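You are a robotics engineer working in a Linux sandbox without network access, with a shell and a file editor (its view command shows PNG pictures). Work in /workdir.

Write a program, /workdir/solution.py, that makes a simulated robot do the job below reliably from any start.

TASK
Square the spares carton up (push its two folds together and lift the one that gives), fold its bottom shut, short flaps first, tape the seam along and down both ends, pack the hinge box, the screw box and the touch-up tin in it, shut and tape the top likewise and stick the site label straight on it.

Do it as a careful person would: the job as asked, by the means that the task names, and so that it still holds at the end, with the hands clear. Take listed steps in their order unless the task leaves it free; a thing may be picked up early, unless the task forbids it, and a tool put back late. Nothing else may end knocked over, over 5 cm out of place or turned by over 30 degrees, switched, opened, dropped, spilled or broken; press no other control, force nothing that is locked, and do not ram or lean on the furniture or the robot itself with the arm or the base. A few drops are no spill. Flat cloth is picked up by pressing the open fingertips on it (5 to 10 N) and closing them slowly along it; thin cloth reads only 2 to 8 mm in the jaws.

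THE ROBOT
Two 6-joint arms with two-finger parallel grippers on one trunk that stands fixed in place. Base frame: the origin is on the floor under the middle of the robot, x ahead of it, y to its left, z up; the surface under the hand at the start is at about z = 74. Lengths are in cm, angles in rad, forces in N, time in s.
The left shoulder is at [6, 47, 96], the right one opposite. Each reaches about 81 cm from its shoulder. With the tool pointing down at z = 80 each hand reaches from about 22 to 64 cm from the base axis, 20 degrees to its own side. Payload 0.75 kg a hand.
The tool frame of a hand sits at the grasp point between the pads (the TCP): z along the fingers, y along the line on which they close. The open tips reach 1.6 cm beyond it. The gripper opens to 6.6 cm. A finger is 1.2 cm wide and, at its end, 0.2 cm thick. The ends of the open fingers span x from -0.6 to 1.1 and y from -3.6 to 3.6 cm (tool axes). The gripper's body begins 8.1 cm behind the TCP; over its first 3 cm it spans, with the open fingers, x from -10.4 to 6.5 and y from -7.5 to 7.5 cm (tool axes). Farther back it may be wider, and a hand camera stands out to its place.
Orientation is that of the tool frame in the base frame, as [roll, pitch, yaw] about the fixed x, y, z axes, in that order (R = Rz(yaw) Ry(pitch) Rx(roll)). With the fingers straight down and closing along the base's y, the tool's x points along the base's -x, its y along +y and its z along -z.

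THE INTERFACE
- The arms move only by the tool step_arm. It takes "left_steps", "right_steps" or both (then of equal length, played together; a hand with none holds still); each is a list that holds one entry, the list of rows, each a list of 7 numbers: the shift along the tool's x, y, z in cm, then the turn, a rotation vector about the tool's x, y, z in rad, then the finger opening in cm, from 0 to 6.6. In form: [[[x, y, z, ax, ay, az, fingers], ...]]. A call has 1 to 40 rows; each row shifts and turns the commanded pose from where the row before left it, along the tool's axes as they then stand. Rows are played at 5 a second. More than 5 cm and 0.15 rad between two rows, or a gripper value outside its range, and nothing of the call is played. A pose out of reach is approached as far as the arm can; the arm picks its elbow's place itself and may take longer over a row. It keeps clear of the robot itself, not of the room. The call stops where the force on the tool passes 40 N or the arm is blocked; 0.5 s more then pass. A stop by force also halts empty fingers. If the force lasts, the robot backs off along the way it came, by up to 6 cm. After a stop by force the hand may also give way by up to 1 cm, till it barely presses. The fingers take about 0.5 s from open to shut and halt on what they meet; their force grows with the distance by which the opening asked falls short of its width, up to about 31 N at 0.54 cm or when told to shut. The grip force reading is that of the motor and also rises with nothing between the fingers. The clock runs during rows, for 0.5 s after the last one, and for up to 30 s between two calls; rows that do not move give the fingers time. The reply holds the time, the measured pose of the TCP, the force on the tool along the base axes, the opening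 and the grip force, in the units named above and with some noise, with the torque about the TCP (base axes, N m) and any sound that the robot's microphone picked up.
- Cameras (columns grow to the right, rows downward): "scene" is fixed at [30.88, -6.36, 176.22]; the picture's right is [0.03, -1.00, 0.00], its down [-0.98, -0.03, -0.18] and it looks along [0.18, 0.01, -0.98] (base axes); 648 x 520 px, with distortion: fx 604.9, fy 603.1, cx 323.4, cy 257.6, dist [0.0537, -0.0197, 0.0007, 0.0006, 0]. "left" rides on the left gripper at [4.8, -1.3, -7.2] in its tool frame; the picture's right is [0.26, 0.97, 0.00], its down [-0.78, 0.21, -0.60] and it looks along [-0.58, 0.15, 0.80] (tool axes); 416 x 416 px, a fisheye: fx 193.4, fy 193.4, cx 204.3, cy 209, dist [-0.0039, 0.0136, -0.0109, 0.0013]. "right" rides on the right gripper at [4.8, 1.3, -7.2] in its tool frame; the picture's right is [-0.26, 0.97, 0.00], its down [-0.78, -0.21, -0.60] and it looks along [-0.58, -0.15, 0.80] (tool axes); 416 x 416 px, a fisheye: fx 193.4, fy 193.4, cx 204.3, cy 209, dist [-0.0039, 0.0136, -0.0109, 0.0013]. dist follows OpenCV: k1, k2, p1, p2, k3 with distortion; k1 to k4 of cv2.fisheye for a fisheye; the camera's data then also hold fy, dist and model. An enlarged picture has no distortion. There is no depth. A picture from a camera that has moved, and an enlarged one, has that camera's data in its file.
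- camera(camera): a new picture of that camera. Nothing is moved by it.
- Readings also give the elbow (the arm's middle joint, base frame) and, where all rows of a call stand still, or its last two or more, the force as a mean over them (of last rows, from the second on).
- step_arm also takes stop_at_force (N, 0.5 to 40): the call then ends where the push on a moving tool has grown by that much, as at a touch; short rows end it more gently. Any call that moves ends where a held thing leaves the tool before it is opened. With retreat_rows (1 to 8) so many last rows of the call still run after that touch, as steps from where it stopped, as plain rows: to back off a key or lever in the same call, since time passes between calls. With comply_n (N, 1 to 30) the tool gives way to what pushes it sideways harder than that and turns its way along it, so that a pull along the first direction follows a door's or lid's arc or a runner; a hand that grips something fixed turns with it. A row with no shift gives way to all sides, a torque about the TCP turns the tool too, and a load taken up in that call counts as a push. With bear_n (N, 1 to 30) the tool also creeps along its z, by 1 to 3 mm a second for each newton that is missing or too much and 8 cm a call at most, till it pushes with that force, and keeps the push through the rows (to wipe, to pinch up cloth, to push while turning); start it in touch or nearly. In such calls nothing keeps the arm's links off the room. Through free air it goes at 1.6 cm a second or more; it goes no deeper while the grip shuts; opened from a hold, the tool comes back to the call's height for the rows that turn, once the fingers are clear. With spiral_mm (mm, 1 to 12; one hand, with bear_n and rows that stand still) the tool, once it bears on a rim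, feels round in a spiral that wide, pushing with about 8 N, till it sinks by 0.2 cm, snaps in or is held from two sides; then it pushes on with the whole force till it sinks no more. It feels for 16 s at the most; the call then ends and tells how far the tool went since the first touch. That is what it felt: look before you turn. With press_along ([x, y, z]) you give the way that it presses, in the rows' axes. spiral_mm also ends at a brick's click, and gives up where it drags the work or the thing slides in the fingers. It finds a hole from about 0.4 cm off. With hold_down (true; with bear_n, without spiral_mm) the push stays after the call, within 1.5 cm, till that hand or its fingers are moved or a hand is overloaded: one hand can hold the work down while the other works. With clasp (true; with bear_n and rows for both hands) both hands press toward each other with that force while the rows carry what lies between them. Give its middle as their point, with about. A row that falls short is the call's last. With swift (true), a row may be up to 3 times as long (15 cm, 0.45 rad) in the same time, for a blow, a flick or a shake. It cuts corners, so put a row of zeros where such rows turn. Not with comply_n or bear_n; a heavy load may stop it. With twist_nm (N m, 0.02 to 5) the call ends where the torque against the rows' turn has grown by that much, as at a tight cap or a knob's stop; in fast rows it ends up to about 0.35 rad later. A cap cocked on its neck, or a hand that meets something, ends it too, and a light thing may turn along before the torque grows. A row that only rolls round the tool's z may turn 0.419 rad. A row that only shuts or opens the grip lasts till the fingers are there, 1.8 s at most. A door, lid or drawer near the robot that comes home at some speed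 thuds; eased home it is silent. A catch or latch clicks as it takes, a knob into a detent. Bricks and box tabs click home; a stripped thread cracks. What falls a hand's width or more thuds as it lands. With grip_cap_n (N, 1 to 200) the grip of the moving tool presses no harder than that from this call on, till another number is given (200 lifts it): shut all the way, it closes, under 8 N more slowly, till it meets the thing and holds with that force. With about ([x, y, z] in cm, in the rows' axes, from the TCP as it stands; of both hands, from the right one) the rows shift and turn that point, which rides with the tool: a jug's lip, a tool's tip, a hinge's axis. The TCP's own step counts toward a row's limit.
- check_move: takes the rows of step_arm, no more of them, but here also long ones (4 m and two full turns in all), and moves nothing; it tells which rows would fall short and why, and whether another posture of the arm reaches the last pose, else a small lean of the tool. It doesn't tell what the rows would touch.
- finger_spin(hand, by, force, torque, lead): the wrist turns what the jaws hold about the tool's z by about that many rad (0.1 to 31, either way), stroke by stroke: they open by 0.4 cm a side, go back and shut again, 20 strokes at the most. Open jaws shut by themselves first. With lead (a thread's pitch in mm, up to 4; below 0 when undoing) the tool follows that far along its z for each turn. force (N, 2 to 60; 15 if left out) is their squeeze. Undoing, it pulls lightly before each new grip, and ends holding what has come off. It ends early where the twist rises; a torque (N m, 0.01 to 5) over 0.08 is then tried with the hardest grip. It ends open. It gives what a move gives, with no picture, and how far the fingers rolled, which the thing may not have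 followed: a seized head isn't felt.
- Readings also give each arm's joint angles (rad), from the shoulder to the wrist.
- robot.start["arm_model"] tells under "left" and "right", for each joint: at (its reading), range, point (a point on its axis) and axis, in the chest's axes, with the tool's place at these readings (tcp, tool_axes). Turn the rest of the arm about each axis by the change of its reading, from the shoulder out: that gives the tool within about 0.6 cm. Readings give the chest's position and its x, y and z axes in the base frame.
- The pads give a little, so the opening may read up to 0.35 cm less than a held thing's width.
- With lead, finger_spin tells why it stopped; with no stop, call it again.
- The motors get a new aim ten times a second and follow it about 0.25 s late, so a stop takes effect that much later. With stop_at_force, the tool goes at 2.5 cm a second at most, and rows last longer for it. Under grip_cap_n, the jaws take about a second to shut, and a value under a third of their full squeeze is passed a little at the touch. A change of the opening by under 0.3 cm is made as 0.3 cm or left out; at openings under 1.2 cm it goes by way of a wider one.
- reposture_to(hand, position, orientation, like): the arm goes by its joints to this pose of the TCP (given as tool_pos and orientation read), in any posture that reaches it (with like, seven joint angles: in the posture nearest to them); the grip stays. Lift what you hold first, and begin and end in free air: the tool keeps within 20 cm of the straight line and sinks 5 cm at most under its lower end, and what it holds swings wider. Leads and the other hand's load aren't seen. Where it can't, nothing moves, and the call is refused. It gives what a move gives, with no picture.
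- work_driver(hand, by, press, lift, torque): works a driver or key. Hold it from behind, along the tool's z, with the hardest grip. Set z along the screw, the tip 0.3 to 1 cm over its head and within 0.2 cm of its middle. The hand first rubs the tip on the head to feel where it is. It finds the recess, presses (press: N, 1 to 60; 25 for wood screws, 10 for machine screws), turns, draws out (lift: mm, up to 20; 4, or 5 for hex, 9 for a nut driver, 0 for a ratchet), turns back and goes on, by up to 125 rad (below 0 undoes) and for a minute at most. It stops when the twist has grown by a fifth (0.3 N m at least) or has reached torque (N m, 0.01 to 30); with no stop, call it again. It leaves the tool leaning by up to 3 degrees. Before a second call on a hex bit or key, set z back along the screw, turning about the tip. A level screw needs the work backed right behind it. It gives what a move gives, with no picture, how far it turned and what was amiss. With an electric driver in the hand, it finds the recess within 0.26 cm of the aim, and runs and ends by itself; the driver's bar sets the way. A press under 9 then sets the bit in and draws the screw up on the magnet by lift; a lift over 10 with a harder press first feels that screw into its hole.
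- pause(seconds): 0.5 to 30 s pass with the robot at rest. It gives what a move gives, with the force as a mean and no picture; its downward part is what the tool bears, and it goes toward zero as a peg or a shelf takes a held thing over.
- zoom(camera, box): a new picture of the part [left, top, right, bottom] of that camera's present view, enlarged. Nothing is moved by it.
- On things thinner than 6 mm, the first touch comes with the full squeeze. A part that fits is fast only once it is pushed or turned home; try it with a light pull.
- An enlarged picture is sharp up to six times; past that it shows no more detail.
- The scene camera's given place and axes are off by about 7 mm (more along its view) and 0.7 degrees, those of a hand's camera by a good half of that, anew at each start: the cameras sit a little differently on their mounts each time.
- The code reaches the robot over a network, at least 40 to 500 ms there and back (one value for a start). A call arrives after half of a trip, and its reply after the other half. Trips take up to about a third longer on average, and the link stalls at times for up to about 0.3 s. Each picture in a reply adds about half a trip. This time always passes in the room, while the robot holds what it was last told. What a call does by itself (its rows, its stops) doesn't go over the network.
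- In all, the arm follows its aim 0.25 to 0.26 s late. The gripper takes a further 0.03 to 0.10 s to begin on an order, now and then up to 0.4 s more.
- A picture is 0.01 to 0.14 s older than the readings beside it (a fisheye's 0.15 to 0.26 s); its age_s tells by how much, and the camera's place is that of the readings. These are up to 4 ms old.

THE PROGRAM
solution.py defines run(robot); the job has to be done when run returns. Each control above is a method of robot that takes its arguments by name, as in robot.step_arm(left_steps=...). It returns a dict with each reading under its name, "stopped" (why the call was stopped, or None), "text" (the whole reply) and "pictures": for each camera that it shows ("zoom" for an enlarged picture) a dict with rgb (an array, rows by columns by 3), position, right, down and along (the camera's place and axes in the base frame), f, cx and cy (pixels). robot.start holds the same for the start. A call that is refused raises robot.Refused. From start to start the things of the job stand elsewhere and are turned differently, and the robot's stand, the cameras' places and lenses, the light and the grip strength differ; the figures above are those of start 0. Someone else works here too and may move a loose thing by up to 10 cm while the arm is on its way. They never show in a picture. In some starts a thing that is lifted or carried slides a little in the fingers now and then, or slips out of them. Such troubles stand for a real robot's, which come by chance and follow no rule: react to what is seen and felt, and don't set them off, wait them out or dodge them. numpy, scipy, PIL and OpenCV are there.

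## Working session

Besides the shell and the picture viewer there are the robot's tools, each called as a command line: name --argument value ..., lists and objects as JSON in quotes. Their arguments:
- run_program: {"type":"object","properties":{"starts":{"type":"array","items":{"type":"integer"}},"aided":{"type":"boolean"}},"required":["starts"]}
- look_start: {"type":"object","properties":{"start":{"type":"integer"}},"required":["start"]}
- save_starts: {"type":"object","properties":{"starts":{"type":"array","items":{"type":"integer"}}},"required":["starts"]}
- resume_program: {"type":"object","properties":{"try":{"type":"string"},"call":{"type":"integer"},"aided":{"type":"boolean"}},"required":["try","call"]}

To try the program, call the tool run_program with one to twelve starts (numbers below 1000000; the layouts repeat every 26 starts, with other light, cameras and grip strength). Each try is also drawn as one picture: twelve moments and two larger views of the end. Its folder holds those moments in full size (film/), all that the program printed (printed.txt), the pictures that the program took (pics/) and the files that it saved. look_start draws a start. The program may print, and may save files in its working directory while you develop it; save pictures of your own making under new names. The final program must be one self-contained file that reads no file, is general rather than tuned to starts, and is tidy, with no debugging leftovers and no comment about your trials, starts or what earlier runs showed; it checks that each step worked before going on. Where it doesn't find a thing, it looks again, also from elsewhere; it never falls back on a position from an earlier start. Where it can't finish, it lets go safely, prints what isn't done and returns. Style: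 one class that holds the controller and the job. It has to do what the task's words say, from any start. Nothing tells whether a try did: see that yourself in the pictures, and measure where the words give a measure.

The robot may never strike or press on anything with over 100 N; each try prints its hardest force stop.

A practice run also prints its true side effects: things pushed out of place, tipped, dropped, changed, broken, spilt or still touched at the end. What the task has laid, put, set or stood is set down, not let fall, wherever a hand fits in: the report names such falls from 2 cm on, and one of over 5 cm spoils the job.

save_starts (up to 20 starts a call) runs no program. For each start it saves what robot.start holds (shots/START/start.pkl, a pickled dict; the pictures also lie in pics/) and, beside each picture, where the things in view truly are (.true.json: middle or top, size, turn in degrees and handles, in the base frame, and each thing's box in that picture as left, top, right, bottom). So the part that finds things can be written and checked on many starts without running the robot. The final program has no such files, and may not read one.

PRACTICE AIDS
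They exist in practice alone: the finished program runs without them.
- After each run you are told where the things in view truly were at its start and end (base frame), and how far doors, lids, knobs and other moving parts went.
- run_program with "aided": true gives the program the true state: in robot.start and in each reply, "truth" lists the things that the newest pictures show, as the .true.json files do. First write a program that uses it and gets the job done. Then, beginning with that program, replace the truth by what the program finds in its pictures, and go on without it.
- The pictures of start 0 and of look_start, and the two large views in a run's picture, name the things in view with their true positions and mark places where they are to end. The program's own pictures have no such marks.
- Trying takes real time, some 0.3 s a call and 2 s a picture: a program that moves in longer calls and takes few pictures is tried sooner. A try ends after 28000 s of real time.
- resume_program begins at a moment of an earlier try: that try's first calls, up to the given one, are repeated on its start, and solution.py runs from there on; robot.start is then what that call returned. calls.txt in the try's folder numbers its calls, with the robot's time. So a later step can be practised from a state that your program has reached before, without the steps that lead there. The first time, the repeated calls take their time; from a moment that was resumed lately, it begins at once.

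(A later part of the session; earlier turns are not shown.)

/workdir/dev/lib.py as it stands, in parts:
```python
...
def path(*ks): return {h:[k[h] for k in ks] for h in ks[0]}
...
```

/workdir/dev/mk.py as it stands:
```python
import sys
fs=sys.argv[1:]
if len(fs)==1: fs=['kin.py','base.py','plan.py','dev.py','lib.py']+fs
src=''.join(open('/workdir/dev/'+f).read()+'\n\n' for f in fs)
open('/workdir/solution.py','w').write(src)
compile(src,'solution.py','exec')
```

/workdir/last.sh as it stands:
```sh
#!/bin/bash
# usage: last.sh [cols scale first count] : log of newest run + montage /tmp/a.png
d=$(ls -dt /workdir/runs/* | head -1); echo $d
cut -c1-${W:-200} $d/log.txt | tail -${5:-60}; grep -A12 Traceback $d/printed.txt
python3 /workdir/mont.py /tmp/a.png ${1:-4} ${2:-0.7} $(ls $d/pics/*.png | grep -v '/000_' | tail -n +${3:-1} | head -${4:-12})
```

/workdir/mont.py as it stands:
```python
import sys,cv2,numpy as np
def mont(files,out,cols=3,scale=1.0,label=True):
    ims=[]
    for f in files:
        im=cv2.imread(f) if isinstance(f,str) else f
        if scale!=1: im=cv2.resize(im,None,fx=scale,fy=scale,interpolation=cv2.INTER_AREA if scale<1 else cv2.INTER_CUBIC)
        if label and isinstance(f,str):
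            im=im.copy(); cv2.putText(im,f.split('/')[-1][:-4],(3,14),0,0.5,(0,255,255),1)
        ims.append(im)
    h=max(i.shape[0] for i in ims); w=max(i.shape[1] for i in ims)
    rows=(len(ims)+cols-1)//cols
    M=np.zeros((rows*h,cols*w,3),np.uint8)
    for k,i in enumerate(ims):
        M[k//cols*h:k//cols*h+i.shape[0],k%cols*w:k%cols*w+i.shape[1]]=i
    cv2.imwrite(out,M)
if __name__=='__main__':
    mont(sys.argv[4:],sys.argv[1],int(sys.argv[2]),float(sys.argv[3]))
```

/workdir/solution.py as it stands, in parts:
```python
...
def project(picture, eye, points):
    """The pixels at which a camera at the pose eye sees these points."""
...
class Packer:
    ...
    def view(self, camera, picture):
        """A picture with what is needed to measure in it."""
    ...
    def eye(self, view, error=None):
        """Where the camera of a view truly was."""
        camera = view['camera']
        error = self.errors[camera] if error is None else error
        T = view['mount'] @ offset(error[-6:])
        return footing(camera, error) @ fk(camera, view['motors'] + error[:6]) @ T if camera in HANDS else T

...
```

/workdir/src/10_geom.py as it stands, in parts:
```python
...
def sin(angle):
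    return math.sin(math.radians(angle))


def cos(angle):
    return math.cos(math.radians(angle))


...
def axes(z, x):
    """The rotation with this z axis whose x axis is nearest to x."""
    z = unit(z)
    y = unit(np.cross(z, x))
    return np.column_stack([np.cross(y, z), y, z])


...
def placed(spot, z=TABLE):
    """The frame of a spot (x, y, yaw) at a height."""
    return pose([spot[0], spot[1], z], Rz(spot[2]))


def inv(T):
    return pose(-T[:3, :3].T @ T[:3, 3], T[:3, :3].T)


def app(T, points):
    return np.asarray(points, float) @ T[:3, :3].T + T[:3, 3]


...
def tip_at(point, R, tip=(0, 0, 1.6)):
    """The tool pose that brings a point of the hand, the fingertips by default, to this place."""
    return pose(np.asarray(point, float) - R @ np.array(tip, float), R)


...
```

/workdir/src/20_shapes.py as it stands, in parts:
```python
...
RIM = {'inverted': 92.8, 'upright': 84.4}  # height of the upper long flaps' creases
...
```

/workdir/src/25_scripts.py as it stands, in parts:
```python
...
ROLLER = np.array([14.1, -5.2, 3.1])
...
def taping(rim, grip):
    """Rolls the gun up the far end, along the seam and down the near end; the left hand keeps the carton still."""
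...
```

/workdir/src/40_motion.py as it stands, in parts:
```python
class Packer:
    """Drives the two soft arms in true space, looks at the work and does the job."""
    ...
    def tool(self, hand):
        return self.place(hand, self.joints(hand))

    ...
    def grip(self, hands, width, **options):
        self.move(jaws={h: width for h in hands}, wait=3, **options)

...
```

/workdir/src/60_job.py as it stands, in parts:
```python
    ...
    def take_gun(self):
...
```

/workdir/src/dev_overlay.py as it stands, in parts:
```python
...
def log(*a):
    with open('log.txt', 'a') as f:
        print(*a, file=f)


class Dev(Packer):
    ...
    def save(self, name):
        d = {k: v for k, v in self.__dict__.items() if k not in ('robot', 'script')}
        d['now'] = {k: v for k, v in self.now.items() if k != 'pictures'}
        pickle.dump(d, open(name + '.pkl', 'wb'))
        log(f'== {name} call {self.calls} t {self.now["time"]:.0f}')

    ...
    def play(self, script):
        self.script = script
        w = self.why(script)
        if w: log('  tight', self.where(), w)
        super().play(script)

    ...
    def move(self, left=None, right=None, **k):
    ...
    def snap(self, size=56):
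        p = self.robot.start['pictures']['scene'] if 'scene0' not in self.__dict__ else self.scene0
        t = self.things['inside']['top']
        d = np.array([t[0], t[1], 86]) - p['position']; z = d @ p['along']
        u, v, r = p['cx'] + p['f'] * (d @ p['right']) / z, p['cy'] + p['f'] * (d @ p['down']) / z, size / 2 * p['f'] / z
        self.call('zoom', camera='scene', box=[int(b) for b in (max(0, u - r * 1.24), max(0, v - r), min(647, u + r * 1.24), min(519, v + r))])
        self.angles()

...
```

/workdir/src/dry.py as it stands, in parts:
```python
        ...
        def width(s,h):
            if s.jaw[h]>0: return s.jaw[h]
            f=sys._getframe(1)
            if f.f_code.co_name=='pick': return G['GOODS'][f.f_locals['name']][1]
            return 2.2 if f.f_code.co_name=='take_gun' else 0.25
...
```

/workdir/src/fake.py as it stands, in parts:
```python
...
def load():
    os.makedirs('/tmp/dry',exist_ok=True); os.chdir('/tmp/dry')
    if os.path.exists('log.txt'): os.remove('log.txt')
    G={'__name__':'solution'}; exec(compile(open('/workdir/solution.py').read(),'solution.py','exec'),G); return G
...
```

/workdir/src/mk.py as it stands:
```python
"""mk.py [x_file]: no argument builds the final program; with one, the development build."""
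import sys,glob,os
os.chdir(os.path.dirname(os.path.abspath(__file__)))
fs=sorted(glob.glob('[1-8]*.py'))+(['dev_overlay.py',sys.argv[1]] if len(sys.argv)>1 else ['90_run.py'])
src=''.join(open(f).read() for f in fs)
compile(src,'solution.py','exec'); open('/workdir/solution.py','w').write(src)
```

```bash
cd /workdir && W=215 ./last.sh 3 0.6 2 6 100 | tail -n +13
```

```text
[143] stand_up:1556 R p[ 31.5 -42.7 111. ] e[ 0.4 -0.5 -0.6] F[5. 0. 4.] w4.04
  find inverted  share [0.49 0.47] [37.7 -1.9 93.9 85.5 -4.2 -6.5 -4.1  5.5] true [37.2 -1.6 93.  86.1 -4.1 -7.3  0.8  0.1]
       T fbf=1 lbf=-4 rbf=-7 rtf=0 lw=86 rw=86 | spares [28.7, -2.1, 87.2] y-87.0 t89 | inside [37.2, -1.6, 91.9] y-87.0 tNone
== stand_up call 144 t 314
#### fold_shorts ('inverted',) t=314 cpu=1
[145] fold_shorts:1568 L p[ 36.6  12.2 106.5] e[-0.4 -0.1 -0.1] F[-4.  5. -2.] w4.03
[146] fold_shorts:1568 R p[ 38.4 -15.9 106.8] e[-0.1  0.2  0.2] F[-5. -5. -2.] w4.04
[147] fold_shorts:1568 L p[37.9  4.3 90.1] e[0.2 0.3 0.3] F[  4. -11.   5.] w3.91 R p[39.5 -8.  90.2] e[-0.  -0.2  0.3] F[ 3. 12.  5.] w3.92
[148] fold_shorts:1568 L p[37.1  4.  99.2] e[0.3 0.2 0.1] F[ 0. -1. -3.] w4.03 R p[38.8 -7.5 99.2] e[0.2 0.  0.2] F[-0.  1. -4.] w4.04
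[149] fold_shorts:1568 L p[ 37.4   6.  105.9] e[0.6 0.3 0.2] F[ 1. -2. -3.] w4.03 R p[ 38.7  -9.6 105.9] e[ 0.1 -0.1  0.1] F[ 0. -0. -3.] w4.04
[150] fold_shorts:1569 L p[ 31.6  42.6 110.7] e[0.3 0.4 0.1] F[ 4. -2.  2.] w4.03
[151] fold_shorts:1569 R p[ 30.7 -42.2 111.5] e[-0.4  0.  -0. ] F[5. 1. 3.] w4.04
  find inverted  share [0.73 0.71] [38.  -1.8 92.4 87.1 70.8 71.4 -5.5  2.7] true [37.7 -1.7 92.  87.6 71.7 71.8 -1.4 -1.4]
       T fbf=-1 lbf=72 rbf=72 rtf=0 lw=88 rw=88 | spares [29.2, -2.0, 87.2] y-88.0 t89 | inside [37.7, -1.7, 91.9] y-88.0 tNone
== fold_shorts_inverted call 152 t 334
#### carry ['inverted', 'shut']
[153] carry:1561 L p[ 46.5   5.5 104. ] e[ 0.1 -0.5 -0.2] F[-7.  5. -2.] w4.03
[154] carry:1561 R p[ 29.8  -7.  105. ] e[ 0.2  0.2 -0.2] F[-4. -6. -2.] w4.04
[155] carry:1561 L p[46.6  2.8 99.3] e[0.  0.2 0. ] F[-6.  6. -1.] w4.03 R p[29.7 -6.3 99.3] e[ 0.2 -0.2  0. ] F[1. 1. 3.] w4.04
[156] carry:1561 L p[46.8  2.7 99.4] e[0.2 0.1 0.1] F[ 4. -2.  4.] w0.25 R p[29.6 -6.3 99.3] e[ 0.1 -0.2 -0. ] F[1. 0. 4.] w0.24
[157] carry:1561 L p[ 42.1  -1.5 100.3] e[-0.4 -0.  -0.2] F[-5.  8. -2.] w0.25 R p[ 44.3 -20.8 100.5] e[ 0.1 -0.3  0. ] F[-7. -4. -3.] w0.24
[158] carry:1561 L p[42.2 -1.6 99.4] e[-0.3 -0.2  0. ] F[ 2. -5. 10.] w0.25 R p[ 44.4 -20.8  99.5] e[ 0.2 -0.3  0.1] F[ 2.  3. 10.] w0.24
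[159] carry:1561 L p[42.4 -1.3 99.1] e[-0.1  0.2 -0.3] F[ 0. -2.  2.] w3.55 R p[ 44.4 -20.9  99.3] e[ 0.2 -0.4 -0.1] F[2. 1. 2.] w3.54
[160] carry:1561 L p[ 39.1  -0.1 104.5] e[-0.2  0.2  0.3] F[ 5. -8.  1.] w3.55 R p[ 45.2 -21.2 105. ] e[ 0.  -0.3 -0.2] F[-8. -4. -4.] w3.54
[161] carry:1563 L p[ 30.9  42.3 110.6] e[-0.4  0.1 -0.1] F[ 4. -2.  3.] w3.55
[162] carry:1563 R p[ 31.  -42.7 111.5] e[-0.1 -0.5 -0.1] F[4. 0. 3.] w3.54
  find inverted  share [0.72 0.72] [ 43.  -11.3 159.7  88.6  71.7  77.9   0.6  -0.5] true [ 42.6 -11.5 160.   87.7  71.6  71.7  -0.2   0.4]
       T bbf=0 fbf=-0 lbf=72 rbf=72 ftf=-1 lw=88 | spares [39.5, -19.6, 87.6] y-20.0 t90 | inside [42.6, -11.5, 92.1] y-20.0 tNone
== carry_inverted_shut call 163 t 361
#### fold_longs ('inverted',) t=361 cpu=2
[164] fold_longs:1574 L p[ 32.1   2.3 101.6] e[ 0.1  0.3 -0. ] F[-0. -1.  2.] w4.06
[165] fold_longs:1574 R p[ 42.1 -12.1 104.2] e[-0.4  0.6 -0.2] F[-7. -7. -4.] w3.54
[166] fold_longs:1574 L p[37.4  0.1 99.1] e[ 0.3 -0.1 -0. ] F[-3.  4.  1.] w4.06
[167] fold_longs:1574 L p[37.5 -0.1 99.2] e[ 0.4 -0.2  0.1] F[-1.  2.  1.] w0.25
[168] fold_longs:1574 R p[ 42.7 -12.7  94.8] e[ 0.2 -0.   0.1] F[1. 1. 3.] w3.54
[169] fold_longs:1574 R p[ 42.7 -12.8  94.8] e[ 0.2 -0.1  0.2] F[-1.  0. 10.] w6.14
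[170] fold_longs:1574 R p[ 42.7 -12.7  91.8] e[ 0.2 -0.   0.5] F[1. 2. 4.] w5.03
[171] fold_longs:1574 L p[35.9 -3.8 97.8] e[ 0.2 -0.1  0.2] F[-2.  6.  6.] w0.28
[172] fold_longs:1574 L p[35.9 -3.9 97.8] e[ 0.2 -0.2  0.2] F[-0.  3.  4.] w0.25 R p[ 42.5 -13.   90.7] e[ 0.  -0.3 -0.6] F[-3. -2. -0.] w3.06
[173] fold_longs:1574 R p[ 42.5 -12.9 105.4] e[ 0.  -0.2  0. ] F[-8. -7. -4.] w3.07
[174] fold_longs:1574 R p[ 39.4 -25.3 101.7] e[ 0.3 -0.3  0.1] F[ 1. -0.  3.] w0.0
[175] fold_longs:1574 L p[35.4 -5.7 95.1] e[ 0.4 -0.3  0.2] F[1. 7. 4.] w0.26
[176] fold_longs:1574 L p[35.9 -3.7 97.7] e[ 0.1 -0.1  0.1] F[  2. -10.  -1.] w0.25
[177] fold_longs:1574 L p[35.9 -3.7 97.7] e[ 0.1 -0.1  0.1] F[ 1. -6. -2.] w3.05
[178] fold_longs:1574 L p[29.9 -3.5 99.5] e[-0.1 -0.2 -0. ] F[-1. -8. -1.] w3.05
  find inverted  share [0.71 0.71] [ 42.9 -11.7 157.7  89.6  81.4  85.7  -0.7  31.3] true [ 42.7 -12.  158.   88.8  83.8  87.2  -1.3  32.3]
[180] fold_longs:1576 L p[46.2 -1.5 99.6] e[ 0.  -0.1 -0.3] F[-5.  6. -0.] w0.0
[181] fold_longs:1576 R p[ 38.7 -24.2  99.3] e[-0.2  0.1 -0. ] F[2. 1. 1.] w0.0
[182] fold_longs:1576 L p[45.  -8.5 96.1] e[1.4 0.4 1.5] F[ 4. -1.  9.] w0.0 R p[ 40.2 -21.5  99.9] e[ 0.1 -0.3 -0.1] F[-5. -4. -1.] w0.0
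[183] fold_longs:1576 L p[44.7 -8.3 94.6] e[1.1 0.6 0. ] F[ 7. -6. 24.] w0.0
[184] fold_longs:1576 L p[45.  -7.8 94.5] e[ 1.4  1.2 -0. ] F[ 2.  5. 28.] w0.0 R p[ 42.9 -15.3  94.6] e[ 0.1 -0.6  0. ] F[-5. -6. 24.] w0.0
[185] fold_longs:1576 L p[ 45.4  -3.4 100.1] e[0.1 0.1 0.2] F[ 8. -8. -0.] w0.0
[186] fold_longs:1576 L p[ 38.9  -6.5 100.4] e[-0.1 -0.1  0.4] F[ 0. -1.  2.] w4.58
[187] fold_longs:1576 L p[37.7 -9.5 94.6] e[ 0.   0.1 -0. ] F[ 0. -3. 15.] w4.56
[188] fold_longs:1576 L p[37.5 -9.6 94.6] e[-0.2  0.  -0. ] F[-1.  2. 27.] w4.58 R p[ 40.6 -20.  100.1] e[-0.  -0.  -0.1] F[ 6.  3. -0.] w0.0
  find inverted  share [0.78 0.78] [ 43.1 -12.9 156.5  88.3  90.   90.   90.   90. ] true [ 42.7 -13.3 157.   87.8  90.   90.   90.3  90.3]
       T bbf=90 fbf=90 lbf=90 rbf=90 btf=-2 ltf=0 bw=92 lw=88 | inside [42.7, -13.3, 92.1] y-23.0 tNone
== fold_longs_inverted call 189 t 430
#### tape ('inverted',) t=430 cpu=3
[190] hover:1476 R p[ 48.  -54.7  86.1] e[-0.2  0.1 -0.2] F[-6.  1. -0.] w5.48
  find gun  share [0.8 0.8] [ 51.4 -52.8   5.7] true [ 50.9 -53.3   5. ]
[192] take_gun:1585 R p[ 48.2 -55.   76.3] e[-0.  -0.1  0. ] F[ 1. -1.  2.] w5.48
[193] take_gun:1585 R p[ 48.1 -55.   76.3] e[-0.1 -0.1 -0. ] F[1. 0. 5.] w2.18
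[194] take_gun:1593 R p[ 48.3 -55.   90.2] e[ 0.1 -0.1 -0.1] F[ 1.  1. -8.] w2.18
[195] tape:1607 R p[ 42.  -37.7 123.3] e[-0.1  0.2 -0.2] F[ 4.  2. -1.] w2.18
[197] tape:1607 R p[ 61.  -19.6 102.4] e[-0.2  0.2 -1. ] F[-10.  -2.  -3.] w2.18
[198] tape:1607 R p[ 59.  -18.8 103.2] e[-0.1  0.1 -0.2] F[11.  2. -8.] w2.18
[199] tape:1607 R p[ 58.5 -18.6 110. ] e[ 0.1  0.1 -0.5] F[ 6. -1. -9.] w2.18
FAILED RuntimeError('the tape did not rip') [('stage_', 1760), ('tape', 1607), ('play', 1695), ('play', 1186)]
       T bbf=90 fbf=90 lbf=90 rbf=90 btf=-1 ftf=4 ltf=0 bw=92 lw=88 | spares [39.3, -21.2, 87.6] y-23.0 t90 | inside [42.7, -13.3, 92.1] y-23.0 tNone
```

```bash
cd /workdir && for r in 046 047 048 049; do echo == $r; grep -v '^      ' runs/${r}_start26/log.txt | cut -c1-150 | tail -32; done; grep -n "heard" runs/068_start26/log.txt | head
```

```text
== 046
[143] lifted roller e,c,z -40.5 -28.2 -1.2  F [-0. -1. -8.] w2.18 in gun frame: centre [0.1 0.5 0.3] handle [-9.2 -1.2  0.3] age 0
  NOTE 144 right hand out of reach, approached as far as the arm can: row 17 (row 17: the arm can't take that pose from this posture; short by 1.8 cm 
[146] behind roller e,c,z -17.7 -2.9 45.4  F [-3. -3. -2.] w2.18 in gun frame: centre [0.3 0.5 0.7] handle [-9.  -1.1  0.9] age 0
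saved g1 call 147
[148] a90 f3 roller e,c,z -21.4 -4.4 47.0  F [ 6.  3. -7.] w2.18
[149] a90 f3 roller e,c,z -22.3 -5.3 45.9  F [ 0. -0.  0.] w2.18
[150] wall roller e,c,z -22.3 -5.3 45.9  F [ 0. -0.  0.] w2.18 in gun frame: centre [0.2 0.5 0.7] handle [-9.  -1.2  1. ] age 0
[151] a90 f5 roller e,c,z -23.3 -5.4 45.8  F [ 7.  4. -6.] w2.18
[152] a90 f5 roller e,c,z -24.3 -6.2 45.0  F [ 0.  0. -0.] w2.18
[153] wall roller e,c,z -24.3 -6.2 45.0  F [ 0.  0. -0.] w2.18 in gun frame: centre [0.3 0.5 0.8] handle [-9.  -1.1  1. ] age 0
[154] a90 f7 roller e,c,z -25.4 -6.4 45.0  F [ 7.  3. -5.] w2.18
[155] a90 f7 roller e,c,z -26.5 -7.2 44.0  F [ 1.  1. -2.] w2.18
[156] wall roller e,c,z -26.5 -7.2 44.0  F [ 1.  1. -2.] w2.18 in gun frame: centre [0.3 0.5 0.8] handle [-9.  -1.2  1. ] age 0
[157] a90 f0 roller e,c,z -21.4 -5.1 39.7  F [-8. -5. -3.] w2.18
[158] off roller e,c,z -21.4 -5.1 39.7  F [-8. -5. -3.] w2.18 in gun frame: centre [0.3 0.6 0.8] handle [-9.1 -1.2  0.9] age 0
[159] a84 f0 roller e,c,z -26.0 -8.9 40.3  F [ 8.  3. -6.] w2.18
[160] a84 f2 roller e,c,z -25.7 -7.3 40.9  F [-3. -1. -8.] w2.18
[161] a84 f2 roller e,c,z -26.4 -9.0 43.3  F [ 9.  2. -8.] w2.18
[162] top roller e,c,z -26.4 -9.0 43.3  F [ 9.  2. -8.] w2.18 in gun frame: centre [0.2 0.6 0.9] handle [-9.1 -1.1  1. ] age 0
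[163] a84 f4 roller e,c,z -26.4 -9.0 43.4  F [ 6.  3. -6.] w2.18
[164] a84 f4 roller e,c,z -27.8 -9.8 45.3  F [10.  3. -7.] w2.18
[165] top roller e,c,z -27.8 -9.8 45.3  F [10.  3. -7.] w2.18 in gun frame: centre [0.2 0.6 0.8] handle [-9.2 -1.2  1. ] age 0
[166] a84 f6 roller e,c,z -27.8 -9.8 45.3  F [ 9.  3. -7.] w2.18
[167] a84 f6 roller e,c,z -29.1 -10.4 47.2  F [10.  3. -9.] w2.18
[168] top roller e,c,z -29.1 -10.4 47.2  F [10.  3. -9.] w2.18 in gun frame: centre [0.2 0.6 0.8] handle [-9.2 -1.2  1.1] age 0
saved g2 call 169
== 047
[143] lifted roller e,c,z -40.6 -28.3 -1.3  F [-0. -1. -9.] w2.18 in gun frame: centre [0.1 0.5 0.2] handle [-9.3 -1.2  0.3] age 0
[147] behind roller e,c,z -15.7 -0.2 -8.0  F [ 5.  4. -3.] w2.18 in gun frame: centre [0.2 0.6 0.7] handle [-9.1 -1.2  0.9] age 0
saved g1 call 148
[149] a90 f3 roller e,c,z -13.4 -0.3 -8.2  F [-10.  -5.  -6.] w2.18
[150] a90 f3 roller e,c,z -13.4 -0.3 -6.2  F [-3. -0. -9.] w2.18
[151] wall roller e,c,z -13.4 -0.3 -6.2  F [-3. -0. -9.] w2.18 in gun frame: centre [0.2 0.7 0.7] handle [-9.2 -1.1  0.9] age 0
[152] a90 f5 roller e,c,z -13.3 -0.3 -6.2  F [-6. -1. -8.] w2.18
  NOTE 153 heard: rip
[153] a90 f5 roller e,c,z -13.2 -0.2 -4.3  F [-5. -1. -9.] w2.18
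[154] wall roller e,c,z -13.2 -0.2 -4.3  F [-5. -1. -9.] w2.18 in gun frame: centre [0.2 0.7 0.6] handle [-9.1 -1.2  0.9] age 0
[155] a90 f7 roller e,c,z -12.9 -0.1 -4.1  F [-6.  0. -8.] w2.21
  NOTE 156 heard: rip
[156] a90 f7 roller e,c,z -12.4 -0.1 -2.4  F [ -5.   0. -10.] w2.24
[157] wall roller e,c,z -12.4 -0.1 -2.4  F [ -5.   0. -10.] w2.24 in gun frame: centre [0.1 0.8 0.7] handle [-9.1 -1.5  0.9] age 0
[158] a90 f0 roller e,c,z -15.5 -0.4 -2.1  F [ 6.  4. -4.] w2.18
[159] off roller e,c,z -15.5 -0.4 -2.1  F [ 6.  4. -4.] w2.18 in gun frame: centre [0.4 0.7 0.6] handle [-8.9 -1.2  1.2] age 0
[160] a84 f0 roller e,c,z -11.2 -0.1 1.8  F [-6. -6. -5.] w2.18
  NOTE 161 heard: rip
[161] a84 f2 roller e,c,z -11.3 0.3 1.6  F [-2. -1.  7.] w2.18
  NOTE 162 heard: rip
[162] a84 f2 roller e,c,z -9.2 -0.1 1.5  F [-6. -5.  3.] w2.18
[163] top roller e,c,z -9.2 -0.1 1.5  F [-6. -5.  3.] w2.18 in gun frame: centre [0.3 0.6 0.6] handle [-9.  -1.1  1. ] age 0
[164] a84 f4 roller e,c,z -9.1 -0.2 1.5  F [-4. -3.  4.] w2.18
  NOTE 165 heard: rip
[165] a84 f4 roller e,c,z -7.0 -0.3 1.5  F [-5. -4.  4.] w2.18
[166] top roller e,c,z -7.0 -0.3 1.5  F [-5. -4.  4.] w2.18 in gun frame: centre [0.4 0.7 0.6] handle [-9.  -1.1  1. ] age 0
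[167] a84 f6 roller e,c,z -7.0 -0.2 1.5  F [-4. -2.  6.] w2.18
  NOTE 168 heard: rip
[168] a84 f6 roller e,c,z -4.7 -0.2 1.5  F [-6. -4.  6.] w2.18
[169] top roller e,c,z -4.7 -0.2 1.5  F [-6. -4.  6.] w2.18 in gun frame: centre [0.2 0.6 0.6] handle [-9.  -1.1  0.9] age 0
saved g2 call 170
== 048
[175] L again roller e,c,z -4.4 -0.2 1.5  F [-4. -3.  7.] w2.18 in gun frame: centre [0.3 0.6 0.6] handle [-9.1 -1.1  0.9] age 0
  NOTE 176 heard: rip, rip, rip, rip, rip
[176] a42 f4 roller e,c,z 12.1 -0.6 0.8  F [-3.  5.  1.] w2.18
[177] end roller e,c,z 12.1 -0.6 0.8  F [-3.  5.  1.] w2.18 in gun frame: centre [0.2 0.8 0.6] handle [-9.2 -1.   0.6] age 0
saved g3 call 177
probe 0 0 wrist [ 17. -21. 105.] every row is in reach
probe 5 0 wrist [ 17. -16. 105.] every row is in reach
probe 10 0 wrist [ 17. -11. 105.] every row is in reach
probe 0 -8 wrist [ 17. -21.  97.] every row is in reach
[178] a33 f5 roller e,c,z 11.0 -0.1 0.5  F [-0. -1.  4.] w2.18
  NOTE 179 heard: rip
[179] a32 f5 roller e,c,z 10.8 0.0 -0.8  F [ 1. -2.  7.] w2.28
[180] a32 f5 roller e,c,z 10.4 -0.1 -2.2  F [ 2. -1.  7.] w2.42
  NOTE 181 heard: rip
[181] a32 f5 roller e,c,z 10.1 0.1 -3.3  F [ 1. -2.  9.] w2.53
[182] down roller e,c,z 10.1 0.1 -3.3  F [ 1. -2.  9.] w2.53 in gun frame: centre [-0.1  1.7  0.4] handle [-8.7 -2.2  1. ] age 0
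  tight down right {'mast': -0.2}
saved g4 call 182
[183] a38 f5 roller e,c,z 9.5 0.2 -3.1  F [ 3. -4.  3.] w2.53
[184] a44 f5 roller e,c,z 9.1 0.4 -2.9  F [ 2. -4.  5.] w2.53
  NOTE 185 heard: rip | stopped in row 3 (right hand): the arm was blocked; the commanded pose is now the measured one
[185] a50 f5 roller e,c,z 8.3 0.5 -2.2  F [-1.  2.  0.] w2.5
[186] a56 f5 roller e,c,z 8.5 0.8 -2.5  F [ 1. -1.  9.] w2.6
  NOTE 187 stopped in row 3 (right hand): the arm was blocked; the commanded pose is now the measured one
[187] a62 f5 roller e,c,z 8.2 0.8 -2.1  F [-0.  0.  2.] w2.54
[188] tipped roller e,c,z 8.2 0.8 -2.1  F [-0.  0.  2.] w2.54 in gun frame: centre [0.  1.7 0.3] handle [-8.6 -2.3  1.1] age 0
  NOTE 189 stopped in row 6 (right hand): the arm was blocked; the commanded pose is now the measured one
[189] a55 f0 roller e,c,z 12.1 1.2 -2.8  F [ 0. -0. -1.] w2.66
[190] a50 f0 roller e,c,z 15.2 0.2 -1.9  F [-1. -1. -4.] w2.59
  NOTE 191 heard: snap
[191] a50 f0 roller e,c,z 16.4 -0.2 3.2  F [ 1. -1. -9.] w2.21
[192] off roller e,c,z 16.4 -0.2 3.2  F [ 1. -1. -9.] w2.21 in gun frame: centre [ 1.1  0.6 -0. ] handle [-8.3 -0.7  1.6] age 0
== 049
[178] a30 f0 roller e,c,z 15.1 -0.4 -1.0  F [ 0. -1. -1.] w2.18
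  NOTE 179 heard: rip
[179] a28 f5 roller e,c,z 13.5 -0.2 -0.7  F [ 4. -0.  0.] w2.18
  NOTE 180 heard: rip
[180] a28 f5 roller e,c,z 13.4 -0.2 -2.2  F [ 6. -0. -1.] w2.18
[181] a28 f5 roller e,c,z 13.2 -0.3 -3.6  F [ 5. -1. -1.] w2.2
  NOTE 182 heard: rip
[182] a28 f5 roller e,c,z 13.2 -0.3 -5.0  F [ 5. -2. -1.] w2.2
[183] a28 f5 roller e,c,z 13.2 -0.3 -6.6  F [ 6. -1. -0.] w2.2
[184] a28 f5 roller e,c,z 13.2 -0.3 -8.1  F [ 5. -2.  0.] w2.2
[185] down roller e,c,z 13.2 -0.3 -8.1  F [ 5. -2.  0.] w2.2 in gun frame: centre [0.2 0.7 0.7] handle [-9.2 -0.8  0.5] age 0
  tight down right {'mast': -1.3}
saved g4 call 185
[186] a35 f5 roller e,c,z 13.2 -0.5 -8.1  F [  6.  -5. -10.] w2.21
[187] a41 f5 roller e,c,z 13.0 -0.5 -8.1  F [ 6. -6. -8.] w2.22
[188] a47 f5 roller e,c,z 13.3 -0.2 -7.8  F [ 8. -5. -7.] w2.22
[189] a53 f5 roller e,c,z 14.1 -0.1 -7.6  F [10. -6. -4.] w2.22
[190] a59 f5 roller e,c,z 14.8 0.1 -7.4  F [12. -4. -1.] w2.22
[191] tipped roller e,c,z 14.8 0.1 -7.4  F [12. -4. -1.] w2.22 in gun frame: centre [0.2 0.5 0.8] handle [-9.2 -0.8  0.4] age 0
[192] a55 f0 roller e,c,z 15.6 -0.3 -8.3  F [-2.  5. -2.] w2.22
[193] a50 f0 roller e,c,z 17.1 -0.4 -8.3  F [-2.  4. -2.] w2.22
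[194] a50 f0 roller e,c,z 19.1 -0.5 -8.4  F [-2.  5. -1.] w2.22
  NOTE 195 heard: snap
[195] a50 f0 roller e,c,z 21.0 -0.6 -8.3  F [-3.  5. -2.] w2.22
[196] a70 f0 roller e,c,z 10.1 -0.5 4.5  F [-1. -1. -8.] w2.22
[197] off roller e,c,z 10.1 -0.5 4.5  F [-1. -1. -8.] w2.22 in gun frame: centre [0.2 0.5 0.8] handle [-9.3 -0.9  0.5] age 0
  tight off left {'arm': 1.4}
  tight off right {'arm': 1.4}
saved g5 call 197
```

```bash
cd /workdir && python3 - <<'E'
import pickle,glob,numpy as np
d=pickle.load(open(sorted(glob.glob('runs/068_start26/dump/*'))[-1],'rb'))
print(d['things']['red tape gun'], d['things']['inside'])
print(d['now']['text'][-600:])
E
cat dev/e36.py; cat dev/e35.py | head -30; python3 mont.py /tmp/a.png 2 1 runs/068_start26/film/11* $(ls runs/068_start26/pics/*.png | tail -1); ls runs/068_start26
```

```text
{'name': 'red tape gun', 'centre': [59.6, -20.4, 106.6], 'size': [30.7, 12.5, 5.8], 'yaw': -3.0, 'tilt': 91, 'foot_top_z': [90.9, 122.2], 'handles': [[57.7, -19.7, 115.8]], 'call': 200} {'name': 'spares carton inside', 'top': [42.7, -13.3, 92.1], 'size': [22.8, 15.8], 'yaw': -23.0, 'call': 200}
grasp_force: 0.1
left_joint angles: [1.244, 0.773, 0.0, 0.967, -0.731, 0.941, 1.079]
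left_elbow: [14.09, 23.12, 113.31]
right_tool_pos: [57.44, -17.17, 108.4]
right_orientation: [-2.377, 1.468, -1.178]
right_force: [5.6, -1.1, -9.4]
right_torque: [-0.04, -0.52, 0.06]
right_gripper_width: 2.18
right_grasp_force: 32.1
right_joint angles: [0.25, 0.421, 0.0, 1.529, -1.393, -0.963, 1.089]
right_elbow: [23.12, -42.59, 121.0]
right joints allow a turn about the tool's z of: [1.92, -4.189]
chest position: [-0.01, 0.02, 96.0]
chest axes: [[1.0, 0.0, 0.0002], [0.0, 1.0, -0.0001], [-0.0002, 0.0001, 1.0]]
def run(robot):
    b=Exp(robot).setup('/workdir/runs/047_start26/g2.pkl')
    K=true_rim(b); E=K[:3,0]; C=-K[:3,1]
    def look(tag): b.zoom_at([38,-12,95],50); gunlog0(b,K,tag,True); b.angles(); b.tight(tag)
    def go(ps,speed=4): b.move(right=[taper0(K,e,z,a) for e,z,a,F in ps],push={'right':[F for e,z,a,F in ps]},speed=speed); gunlog0(b,K,f'a{ps[-1][2]} f{np.linalg.norm(ps[-1][3]):.0f}')
    b.move(left=shifted(b.aim('left'),3*Z),push={'left':0*Z},speed=6); look('L off')
    P=folder(K,1,90,3,r=2,swing=10)
    b.move(left=[shifted(b.aim('left'),3*Z+5*C),shifted(P,6*Z),P],jaws={'left':0})
    b.move(push={'left':-24*Z}); look('L again')
    go([(4,1.5,65,-4*Z),(12.4,1.5,42,-4*Z)]); look('end')
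    b.save('g3')
    A=b.sent['right']
    for y,z in ((0,0),(5,0),(10,0),(0,-8)):
        Ts=[A,shifted(A,np.array([5,y,z-4]))]+[shifted(A,np.array([-x,y,z-4])) for x in range(-3,17,2)]
        b.log('probe',y,z,'wrist',(A[:3,3]-20*A[:3,2]+[5,y,z-4]).round(0),b.robot.check_move(right_steps=[rows_of(Ts)])['text'].replace('\n',' | ')[:250])
    F=5
    go([(12.4+1.2*math.sin(t),0.8+1.2*math.cos(t),35,F*(-E*math.sin(t)-Z*math.cos(t))) for t in (0.5,1,1.57)]+[(13.6,-1,33,-F*E)])
    for z in (-3,-5,-7): go([(13.6,z,32,-F*E)])
    look('down')
    b.save('g4')
    for a in (38,44,50,56,62): go([(13.6,-7,a,-F*E)])
    look('tipped')
    go([(16,-7,55,0*E)]); go([(16,-3,50,0*E)]); go([(16,4,50,0*E)]); look('off')
def run(robot):
    b=Exp(robot).setup('/workdir/runs/045_start26/g0.pkl')
    K=true_rim(b); E=K[:3,0]
    def look(tag): b.zoom_at([50,-17,97],40); gunlog0(b,K,tag,True)
    def go(ps,speed=4): b.move(right=[taper0(K,e,z,a) for e,z,a,F in ps],push={'right':[F for e,z,a,F in ps]},speed=speed); gunlog0(b,K,f'a{ps[-1][2]} f{np.linalg.norm(ps[-1][3]):.0f}')
    hold_gun(b)
    b.move(right=shifted(b.aim('right'),15*Z),speed=8); b.zoom_at([50,-53,88],50); gunlog0(b,K,'lifted',True)
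    b.travel('right',b.posture('right',taper0(K,-16,-7,90),flip=True)); look('behind'); b.pic('right')
    b.save('g1')
    for z,F in ((-7,3),(-5,5),(-3,7)):
        go([(-13.6,z,90,F*E)]); go([(-13.6,z+2,90,F*E)]); look('wall')
    go([(-16,-1,90,0*E)]); look('off')
    go([(-16,4,84,0*E),(-11.5,3,84,0*E)],8)
    for e,F in ((-11.5,2),(-9,4),(-6.5,6)):
        go([(e,1.5,84,-F*Z)]); go([(e+2.5,1.5,84,-F*Z)]); look('top')
    b.pic('right')
    b.save('g2')
calls.txt
carry_inverted_shut.pkl
dump
film
film.png
fold_longs_inverted.pkl
fold_shorts_inverted.pkl
log.txt
pics
printed.txt
solution.py
stand_up.pkl
```

View /tmp/a.png

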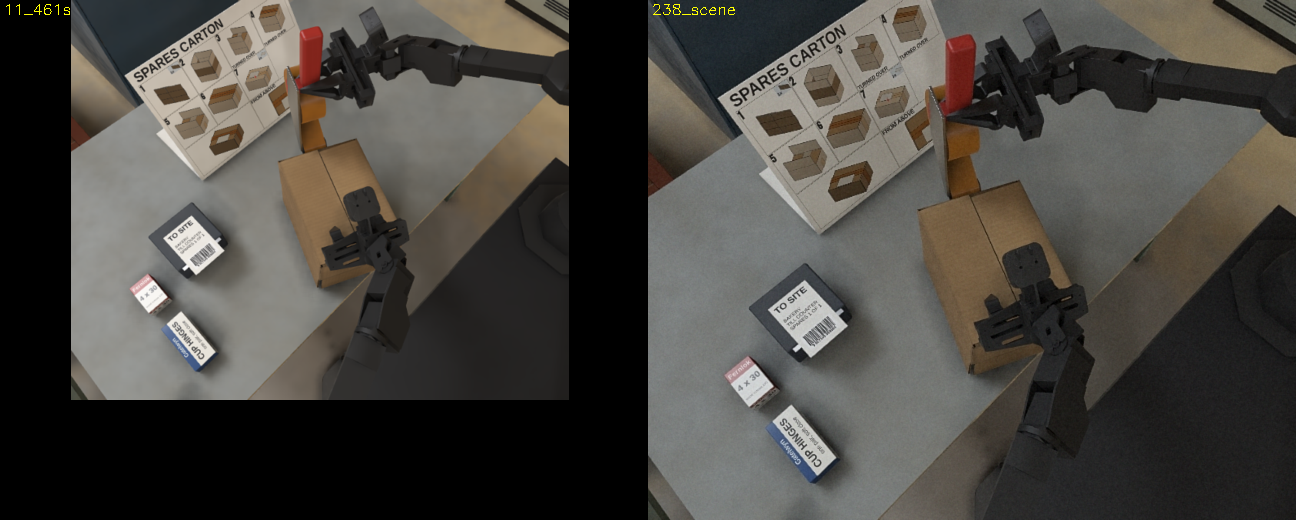

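```bash
cd /workdir/src && cat > x_tape.py <<'E'
def run(robot):
    b = Dev(robot, '/workdir/runs/068_start26/fold_longs_inverted.pkl')
    b.scene0 = pickle.load(open('/workdir/runs/064_start26/dump/0144_scene.pkl', 'rb'))['pic']
    b.take_gun()
    rim = placed(b.spots['inverted'], RIM['inverted']); grip = b.grip_on_gun
    log(grip[:3, 3])
    b.play(taping(rim, grip)[:1]); b.save('behind')
    def go(e, z, slope, F):
        b.heard = ''
        T = rim @ tip_at([e, 0, z], axes(Y, -X * cos(slope) - Z * sin(slope)), ROLLER) @ grip
        Packer.move(b, right=T, push={'right': rim[:3, :3] @ F}, speed=4)
        log(e, z, F, app(inv(rim) @ b.tool('right') @ inv(grip), ROLLER).round(1), b.width('right'), b.heard)
    b.log = log
    go(-13.6, -5, 90, 0 * X)
    for f in range(2, 10):
        go(-13.6, -5, 90, f * X)
        if b.heard: break
    f += 1
    for z in (-6, -7, -8, -5, -4, -3, -2, -1, 0): go(-13.6, z, 90, f * X)
    for a in (30, 60, 90): go(-12.4 - 1.2 * cos(a), 0.3 + 1.2 * sin(a), 86, 4 * (X * cos(a) - Z * sin(a)))
    for e in range(-11, -3): go(e, 1.5, 85, -4 * Z)
    b.snap(40)
E
python3 mk.py x_tape.py
```

```text
(no output)
```

resume_program --try "068_start26" --call 189 --aided true

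```text
start 26: the program ran to its end; ended at 485 s after 37 calls; force stops 0; side effects: site carton back bottom is still touched; site carton front bottom is still touched; site tape gun is still touched; picture: runs/069_start26/film.png
truly, at the start (base frame, cm): spares carton middle [50.0, -11.5, 74.2], turned -90.0 degrees; hinge box middle [45.9, 22.0, 75.8], turned -91.0 degrees; spares carton inside top [45.5, -11.5, 82.8], turned -90.0 degrees; screw box middle [46.3, 9.3, 75.9], turned -115.0 degrees; touch-up tin middle [33.6, 8.6, 76.0], turned -113.0 degrees; site label middle [60.5, 13.0, 81.5], turned -90.0 degrees; spares carton back bottom flap middle [40.6, -28.5, 75.2], turned to 0.0 degrees (shut 90.0, open 0.0); spares carton back wall middle [50.0, -28.5, 75.2], turned to 178.0 degrees (shut 90.0, open 0.0); spares carton front bottom flap middle [40.6, -11.5, 74.2], turned to 0.0 degrees (shut 90.0, open 0.0); spares carton left bottom flap middle [41.0, -8.0, 74.9], turned to 0.0 degrees (shut 90.0, open 0.0); spares carton left wall middle [50.0, -8.0, 74.9], turned to 2.0 degrees (shut 90.0, open 0.0); spares carton back top flap middle [59.4, -28.5, 75.2], turned to 0.0 degrees (shut 90.0, open 0.0); spares carton front top flap middle [59.4, -11.5, 74.2], turned to 0.0 degrees (shut 90.0, open 0.0); spares carton left top flap middle [59.0, -8.0, 74.9], turned to 0.0 degrees (shut 90.0, open 0.0); label feeder middle [63.1, 13.0, 77.7], turned -90.0 degrees; red tape gun middle [50.9, -53.3, 76.9], turned 5.0 degrees
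truly, at the end (base frame, cm): spares carton middle [39.3, -21.2, 87.6], turned -23.0 degrees; hinge box middle [46.6, 26.4, 75.8], turned 0.0 degrees; spares carton inside top [42.7, -13.3, 92.1], turned -23.0 degrees; screw box middle [60.2, 26.4, 75.9], turned -90.0 degrees; touch-up tin middle [36.7, 36.4, 76.0], turned -113.0 degrees; site label middle [60.5, 13.0, 81.5], turned -90.0 degrees; spares carton left bottom flap middle [35.7, -10.4, 92.3], turned to 90.0 degrees (shut 90.0, open 0.0); red tape gun middle [50.4, -16.6, 108.7], turned 14.0 degrees; spares carton back bottom flap middle [45.0, -9.5, 92.7], turned to 90.3 degrees (shut 90.0, open 0.0); spares carton front bottom flap middle [41.0, -17.3, 92.7], turned to 90.3 degrees (shut 90.0, open 0.0); spares carton left wall middle [31.8, -8.5, 87.6], turned to 87.9 degrees (shut 90.0, open 0.0); spares carton back wall middle [46.7, -5.5, 87.6], turned to 92.1 degrees (shut 90.0, open 0.0); spares carton right bottom flap middle [50.3, -16.4, 92.3], turned to 90.1 degrees (shut 90.0, open 0.0); spares carton left top flap middle [31.8, -8.5, 78.6], turned to 0.1 degrees (shut 90.0, open 0.0); spares carton back top flap middle [46.8, -5.4, 78.3], turned to -1.1 degrees (shut 90.0, open 0.0); spares carton right wall middle [54.2, -18.2, 87.6], turned to 87.9 degrees (shut 90.0, open 0.0)
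truly, parts that move: spares carton back bottom flap turns from 90 (shut) to 0 (open) degrees: 0 at the start, -1.4 to 90.3 on the way, 90.3 at the end; spares carton back wall turns from 90 (shut) to 0 (open) degrees: 178 at the start, 88.3 to 178 on the way, 92.1 at the end; spares carton front bottom flap turns from 90 (shut) to 0 (open) degrees: 0 at the start, -2.2 to 90.3 on the way, 90.3 at the end; spares carton left bottom flap turns from 90 (shut) to 0 (open) degrees: 0 at the start, -17.5 to 136.1 on the way, 90 at the end; spares carton left wall turns from 90 (shut) to 0 (open) degrees: 2 at the start, 2 to 91.7 on the way, 87.9 at the end; spares carton back top flap turns from 90 (shut) to 0 (open) degrees: 0 at the start, -1.6 to 7.6 on the way, -1.1 at the end; spares carton front top flap turns from 90 (shut) to 0 (open) degrees: 0 at the start, -4.5 to 4.5 on the way, 3.9 at the end; spares carton left top flap turns from 90 (shut) to 0 (open) degrees: 0 at the start, 0 to 0.3 on the way, 0.1 at the end
```

```bash
cd /workdir && W=150 ./last.sh 2 1 2 3 100 | grep -v NOTE
```

```text
/workdir/runs/069_start26
[190] hover:1476 R p[ 48.  -54.6  86.1] e[-0.2  0.1 -0.2] F[-7.  1.  1.] w5.48
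  find gun  share [0.8 0.8] [ 51.5 -52.8   5.8] true [ 50.9 -53.3   5. ]
[192] take_gun:1585 R p[ 48.2 -55.   76.3] e[-0.  -0.1  0. ] F[ 1. -0.  2.] w5.48
[193] take_gun:1585 R p[ 48.2 -55.   76.3] e[-0.  -0.1 -0. ] F[ 4. -2. 10.] w2.18
[194] take_gun:1593 R p[ 48.2 -54.9  90.2] e[-0.  -0.  -0.1] F[ 2. -1. -8.] w2.18
[-3.45 -1.85  2.25]
[196]  R p[ 61.  -19.5 103.1] e[-0.2  0.3 -0.3] F[10.  2. -7.] w2.18
== behind call 196 t 456
-13.6 -5 [0. 0. 0.] [-13.8   0.3  -5.2] 2.18 
-13.6 -5 [2. 0. 0.] [-13.7   0.1  -5.1] 2.18 
-13.6 -5 [3. 0. 0.] [-13.6   0.2  -5.1] 2.18 
-13.6 -5 [4. 0. 0.] [-13.6   0.2  -5.1] 2.18 
-13.6 -5 [5. 0. 0.] [-13.5   0.2  -5.1] 2.18 
-13.6 -5 [6. 0. 0.] [-13.5   0.1  -5.1] 2.18 
-13.6 -5 [7. 0. 0.] [-13.2   0.   -5.1] 2.2 
-13.6 -5 [8. 0. 0.] [-12.7  -0.2  -5. ] 2.26 
-13.6 -5 [9. 0. 0.] [-12.3  -0.3  -5. ] 2.27 
-13.6 -6 [10.  0.  0.] [-11.7  -0.3  -5.8] 2.32 
-13.6 -7 [10.  0.  0.] [-11.6  -0.3  -6.8] 2.32 
-13.6 -8 [10.  0.  0.] [-11.5  -0.3  -7.7] 2.33 
-13.6 -5 [10.  0.  0.] [-11.5  -0.5  -5.2] 2.33 
-13.6 -4 [10.  0.  0.] [-11.5  -0.5  -4.3] 2.33 
-13.6 -3 [10.  0.  0.] [-11.5  -0.5  -3.3] 2.33 
-13.6 -2 [10.  0.  0.] [-11.5  -0.6  -2.3] 2.33 
-13.6 -1 [10.  0.  0.] [-11.5  -0.6  -1.4] 2.33 
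-13.6 0 [10.  0.  0.] [-11.5  -0.5  -0.4] 2.33 
-13.439230484541326 0.8999999999999999 [ 3.46  0.   -2.  ] [-12.2  -0.2   0.3] 2.28 
-13.0 1.3392304845413263 [ 2.    0.   -3.46] [-12.6   0.2   0.6] 2.23 
-12.4 1.5 [ 0.  0. -4.] [-13.2   0.5   0.4] 2.18 
-11 1.5 [-0. -0. -4.] [-12.7   1.    1.1] 2.18 
-10 1.5 [-0. -0. -4.] [-12.7   1.2   1.1] 2.18 heard: rip
-9 1.5 [-0. -0. -4.] [-12.3   1.4   1.1] 2.21 
-8 1.5 [-0. -0. -4.] [-11.5   1.4   1.2] 2.26 
-7 1.5 [-0. -0. -4.] [-10.3   1.2   1.6] 2.32 
-6 1.5 [-0. -0. -4.] [-6.7  0.4  1.9] 2.18 heard: rip
-5 1.5 [-0. -0. -4.] [-5.7  0.3  1.9] 2.18 heard: rip
-4 1.5 [-0. -0. -4.] [-4.6  0.4  1.9] 2.18 
       T bbf=90 fbf=90 lbf=90 rbf=90 btf=-1 ftf=4 ltf=0 bw=92 lw=88 | spares [39.3, -21.2, 87.6] y-23.0 t90 | inside [42.7, -13.3, 92.1] y-23.0 tNone
```

```bash
cd /workdir/src && cat vz.py | head -40; python3 - <<'E'
import pickle,glob,sys,cv2,numpy as np
sys.path.insert(0,'/workdir')
import solution as S
f=[x for x in sorted(glob.glob('/workdir/runs/069_start26/dump/*')) if 'right' in x][0]
d=pickle.load(open(f,'rb')); print(d['things']['red tape gun'])
b=S.Dev(None,'/workdir/runs/069_start26/behind.pkl'); b.now=d['now']
v=b.view('right',d['pic']); eye=b.eye(v)
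G=S.placed((51.5,-52.8,5.8))
ims=[]
for z in (0.3,3.1,5.5):
    xs=np.arange(-17,18,0.04); ys=np.arange(9,-9,-0.04)
    P=np.stack([*np.meshgrid(xs,ys),np.full((len(ys),len(xs)),z)],-1)
    px=S.project(d['pic'],eye,S.app(G,P)).astype(np.float32)
    im=cv2.remap(d['pic']['rgb'],px[...,0],px[...,1],cv2.INTER_CUBIC)
    for x in range(-15,16,5): cv2.line(im,(int((x+17)/.04),0),(int((x+17)/.04),12),(255,255,0),1)
    cv2.circle(im,(int((14.1+17)/.04),int((9+5.2)/.04)),30,(0,255,0),1)
    ims.append(im[:,300:])
cv2.imwrite('/tmp/a.png',np.hstack(ims)[...,::-1])
E
```

```text
import sys,glob,pickle,os,time
os.chdir('/workdir/src')
exec(''.join(open(f).read() for f in sorted(glob.glob('[1-8]*.py'))))
np.set_printoptions(precision=2, suppress=True, linewidth=220)
STARTS=[31,45,47,49,37,38,42,32,35,28,46,41]
def dumps(s,run='059'): return [pickle.load(open(f,'rb')) for f in sorted(glob.glob(f'/workdir/runs/{run}_start{s}/dump/*.pkl'))]
def show(ims,cols,name='/tmp/a.png'):
    H=max(i.shape[0] for i in ims); W=max(i.shape[1] for i in ims)
    ims=[i if i.ndim==3 else np.dstack([i]*3) for i in ims]
    ims=[np.pad(np.clip(i,0,255).astype(np.uint8),((0,H-i.shape[0]+2),(0,W-i.shape[1]+2),(0,0))) for i in ims]
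    while len(ims)%cols: ims.append(ims[0]*0)
    cv2.imwrite(name,np.vstack([np.hstack(ims[i:i+cols]) for i in range(0,len(ims),cols)])[...,::-1])
class R0:
    def __init__(s,now): s.start=now
def setup(ds):
    b=Packer(R0(ds[0]['now'])); vs=[]
    for d in ds:
        b.now=d['now']; vs.append(b.view(d['src'],d['pic']))
    return b,vs
def truths(things):
    o={}
    for n,k,dy in (('flat','spares carton',90),('hinge box','hinge box',0),('screw box','screw box',90),('tin','touch-up tin',0),('gun','red tape gun',0),('label','site label',90)):
        if k in things: t=things[k]; o[n]=np.array([*t['centre'][:2],wrap(t['yaw']+dy)],float)
    return o
def draw(b,v,spots,reach=0.4,scale=1,crop=None):
    im=cv2.resize(v['picture']['rgb'],None,fx=scale,fy=scale,interpolation=cv2.INTER_CUBIC); eye=b.eye(v)
    for n,s in spots.items():
        parts=shape(n,s); i,l,f,nn,c=outline(v,eye,parts,reach)
        if len(i):
            for p,q in zip(project(v['picture'],eye,placed_points(parts,i,l)),f):
                cv2.circle(im,tuple(int(round(a)) for a in (q+.5)*scale-.5),0 if scale<2 else 1,(255,0,255),-1); cv2.circle(im,tuple(int(round(a)) for a in (p+.5)*scale-.5),0 if scale<2 else 1,(0,255,0),-1)
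    return im
{'name': 'red tape gun', 'centre': [50.9, -53.3, 76.9], 'size': [30.7, 12.5, 5.8], 'yaw': 5.0, 'tilt': 0, 'foot_top_z': [74.0, 79.8], 'handles': [[41.7, -55.8, 76.9]], 'call': 191}
```

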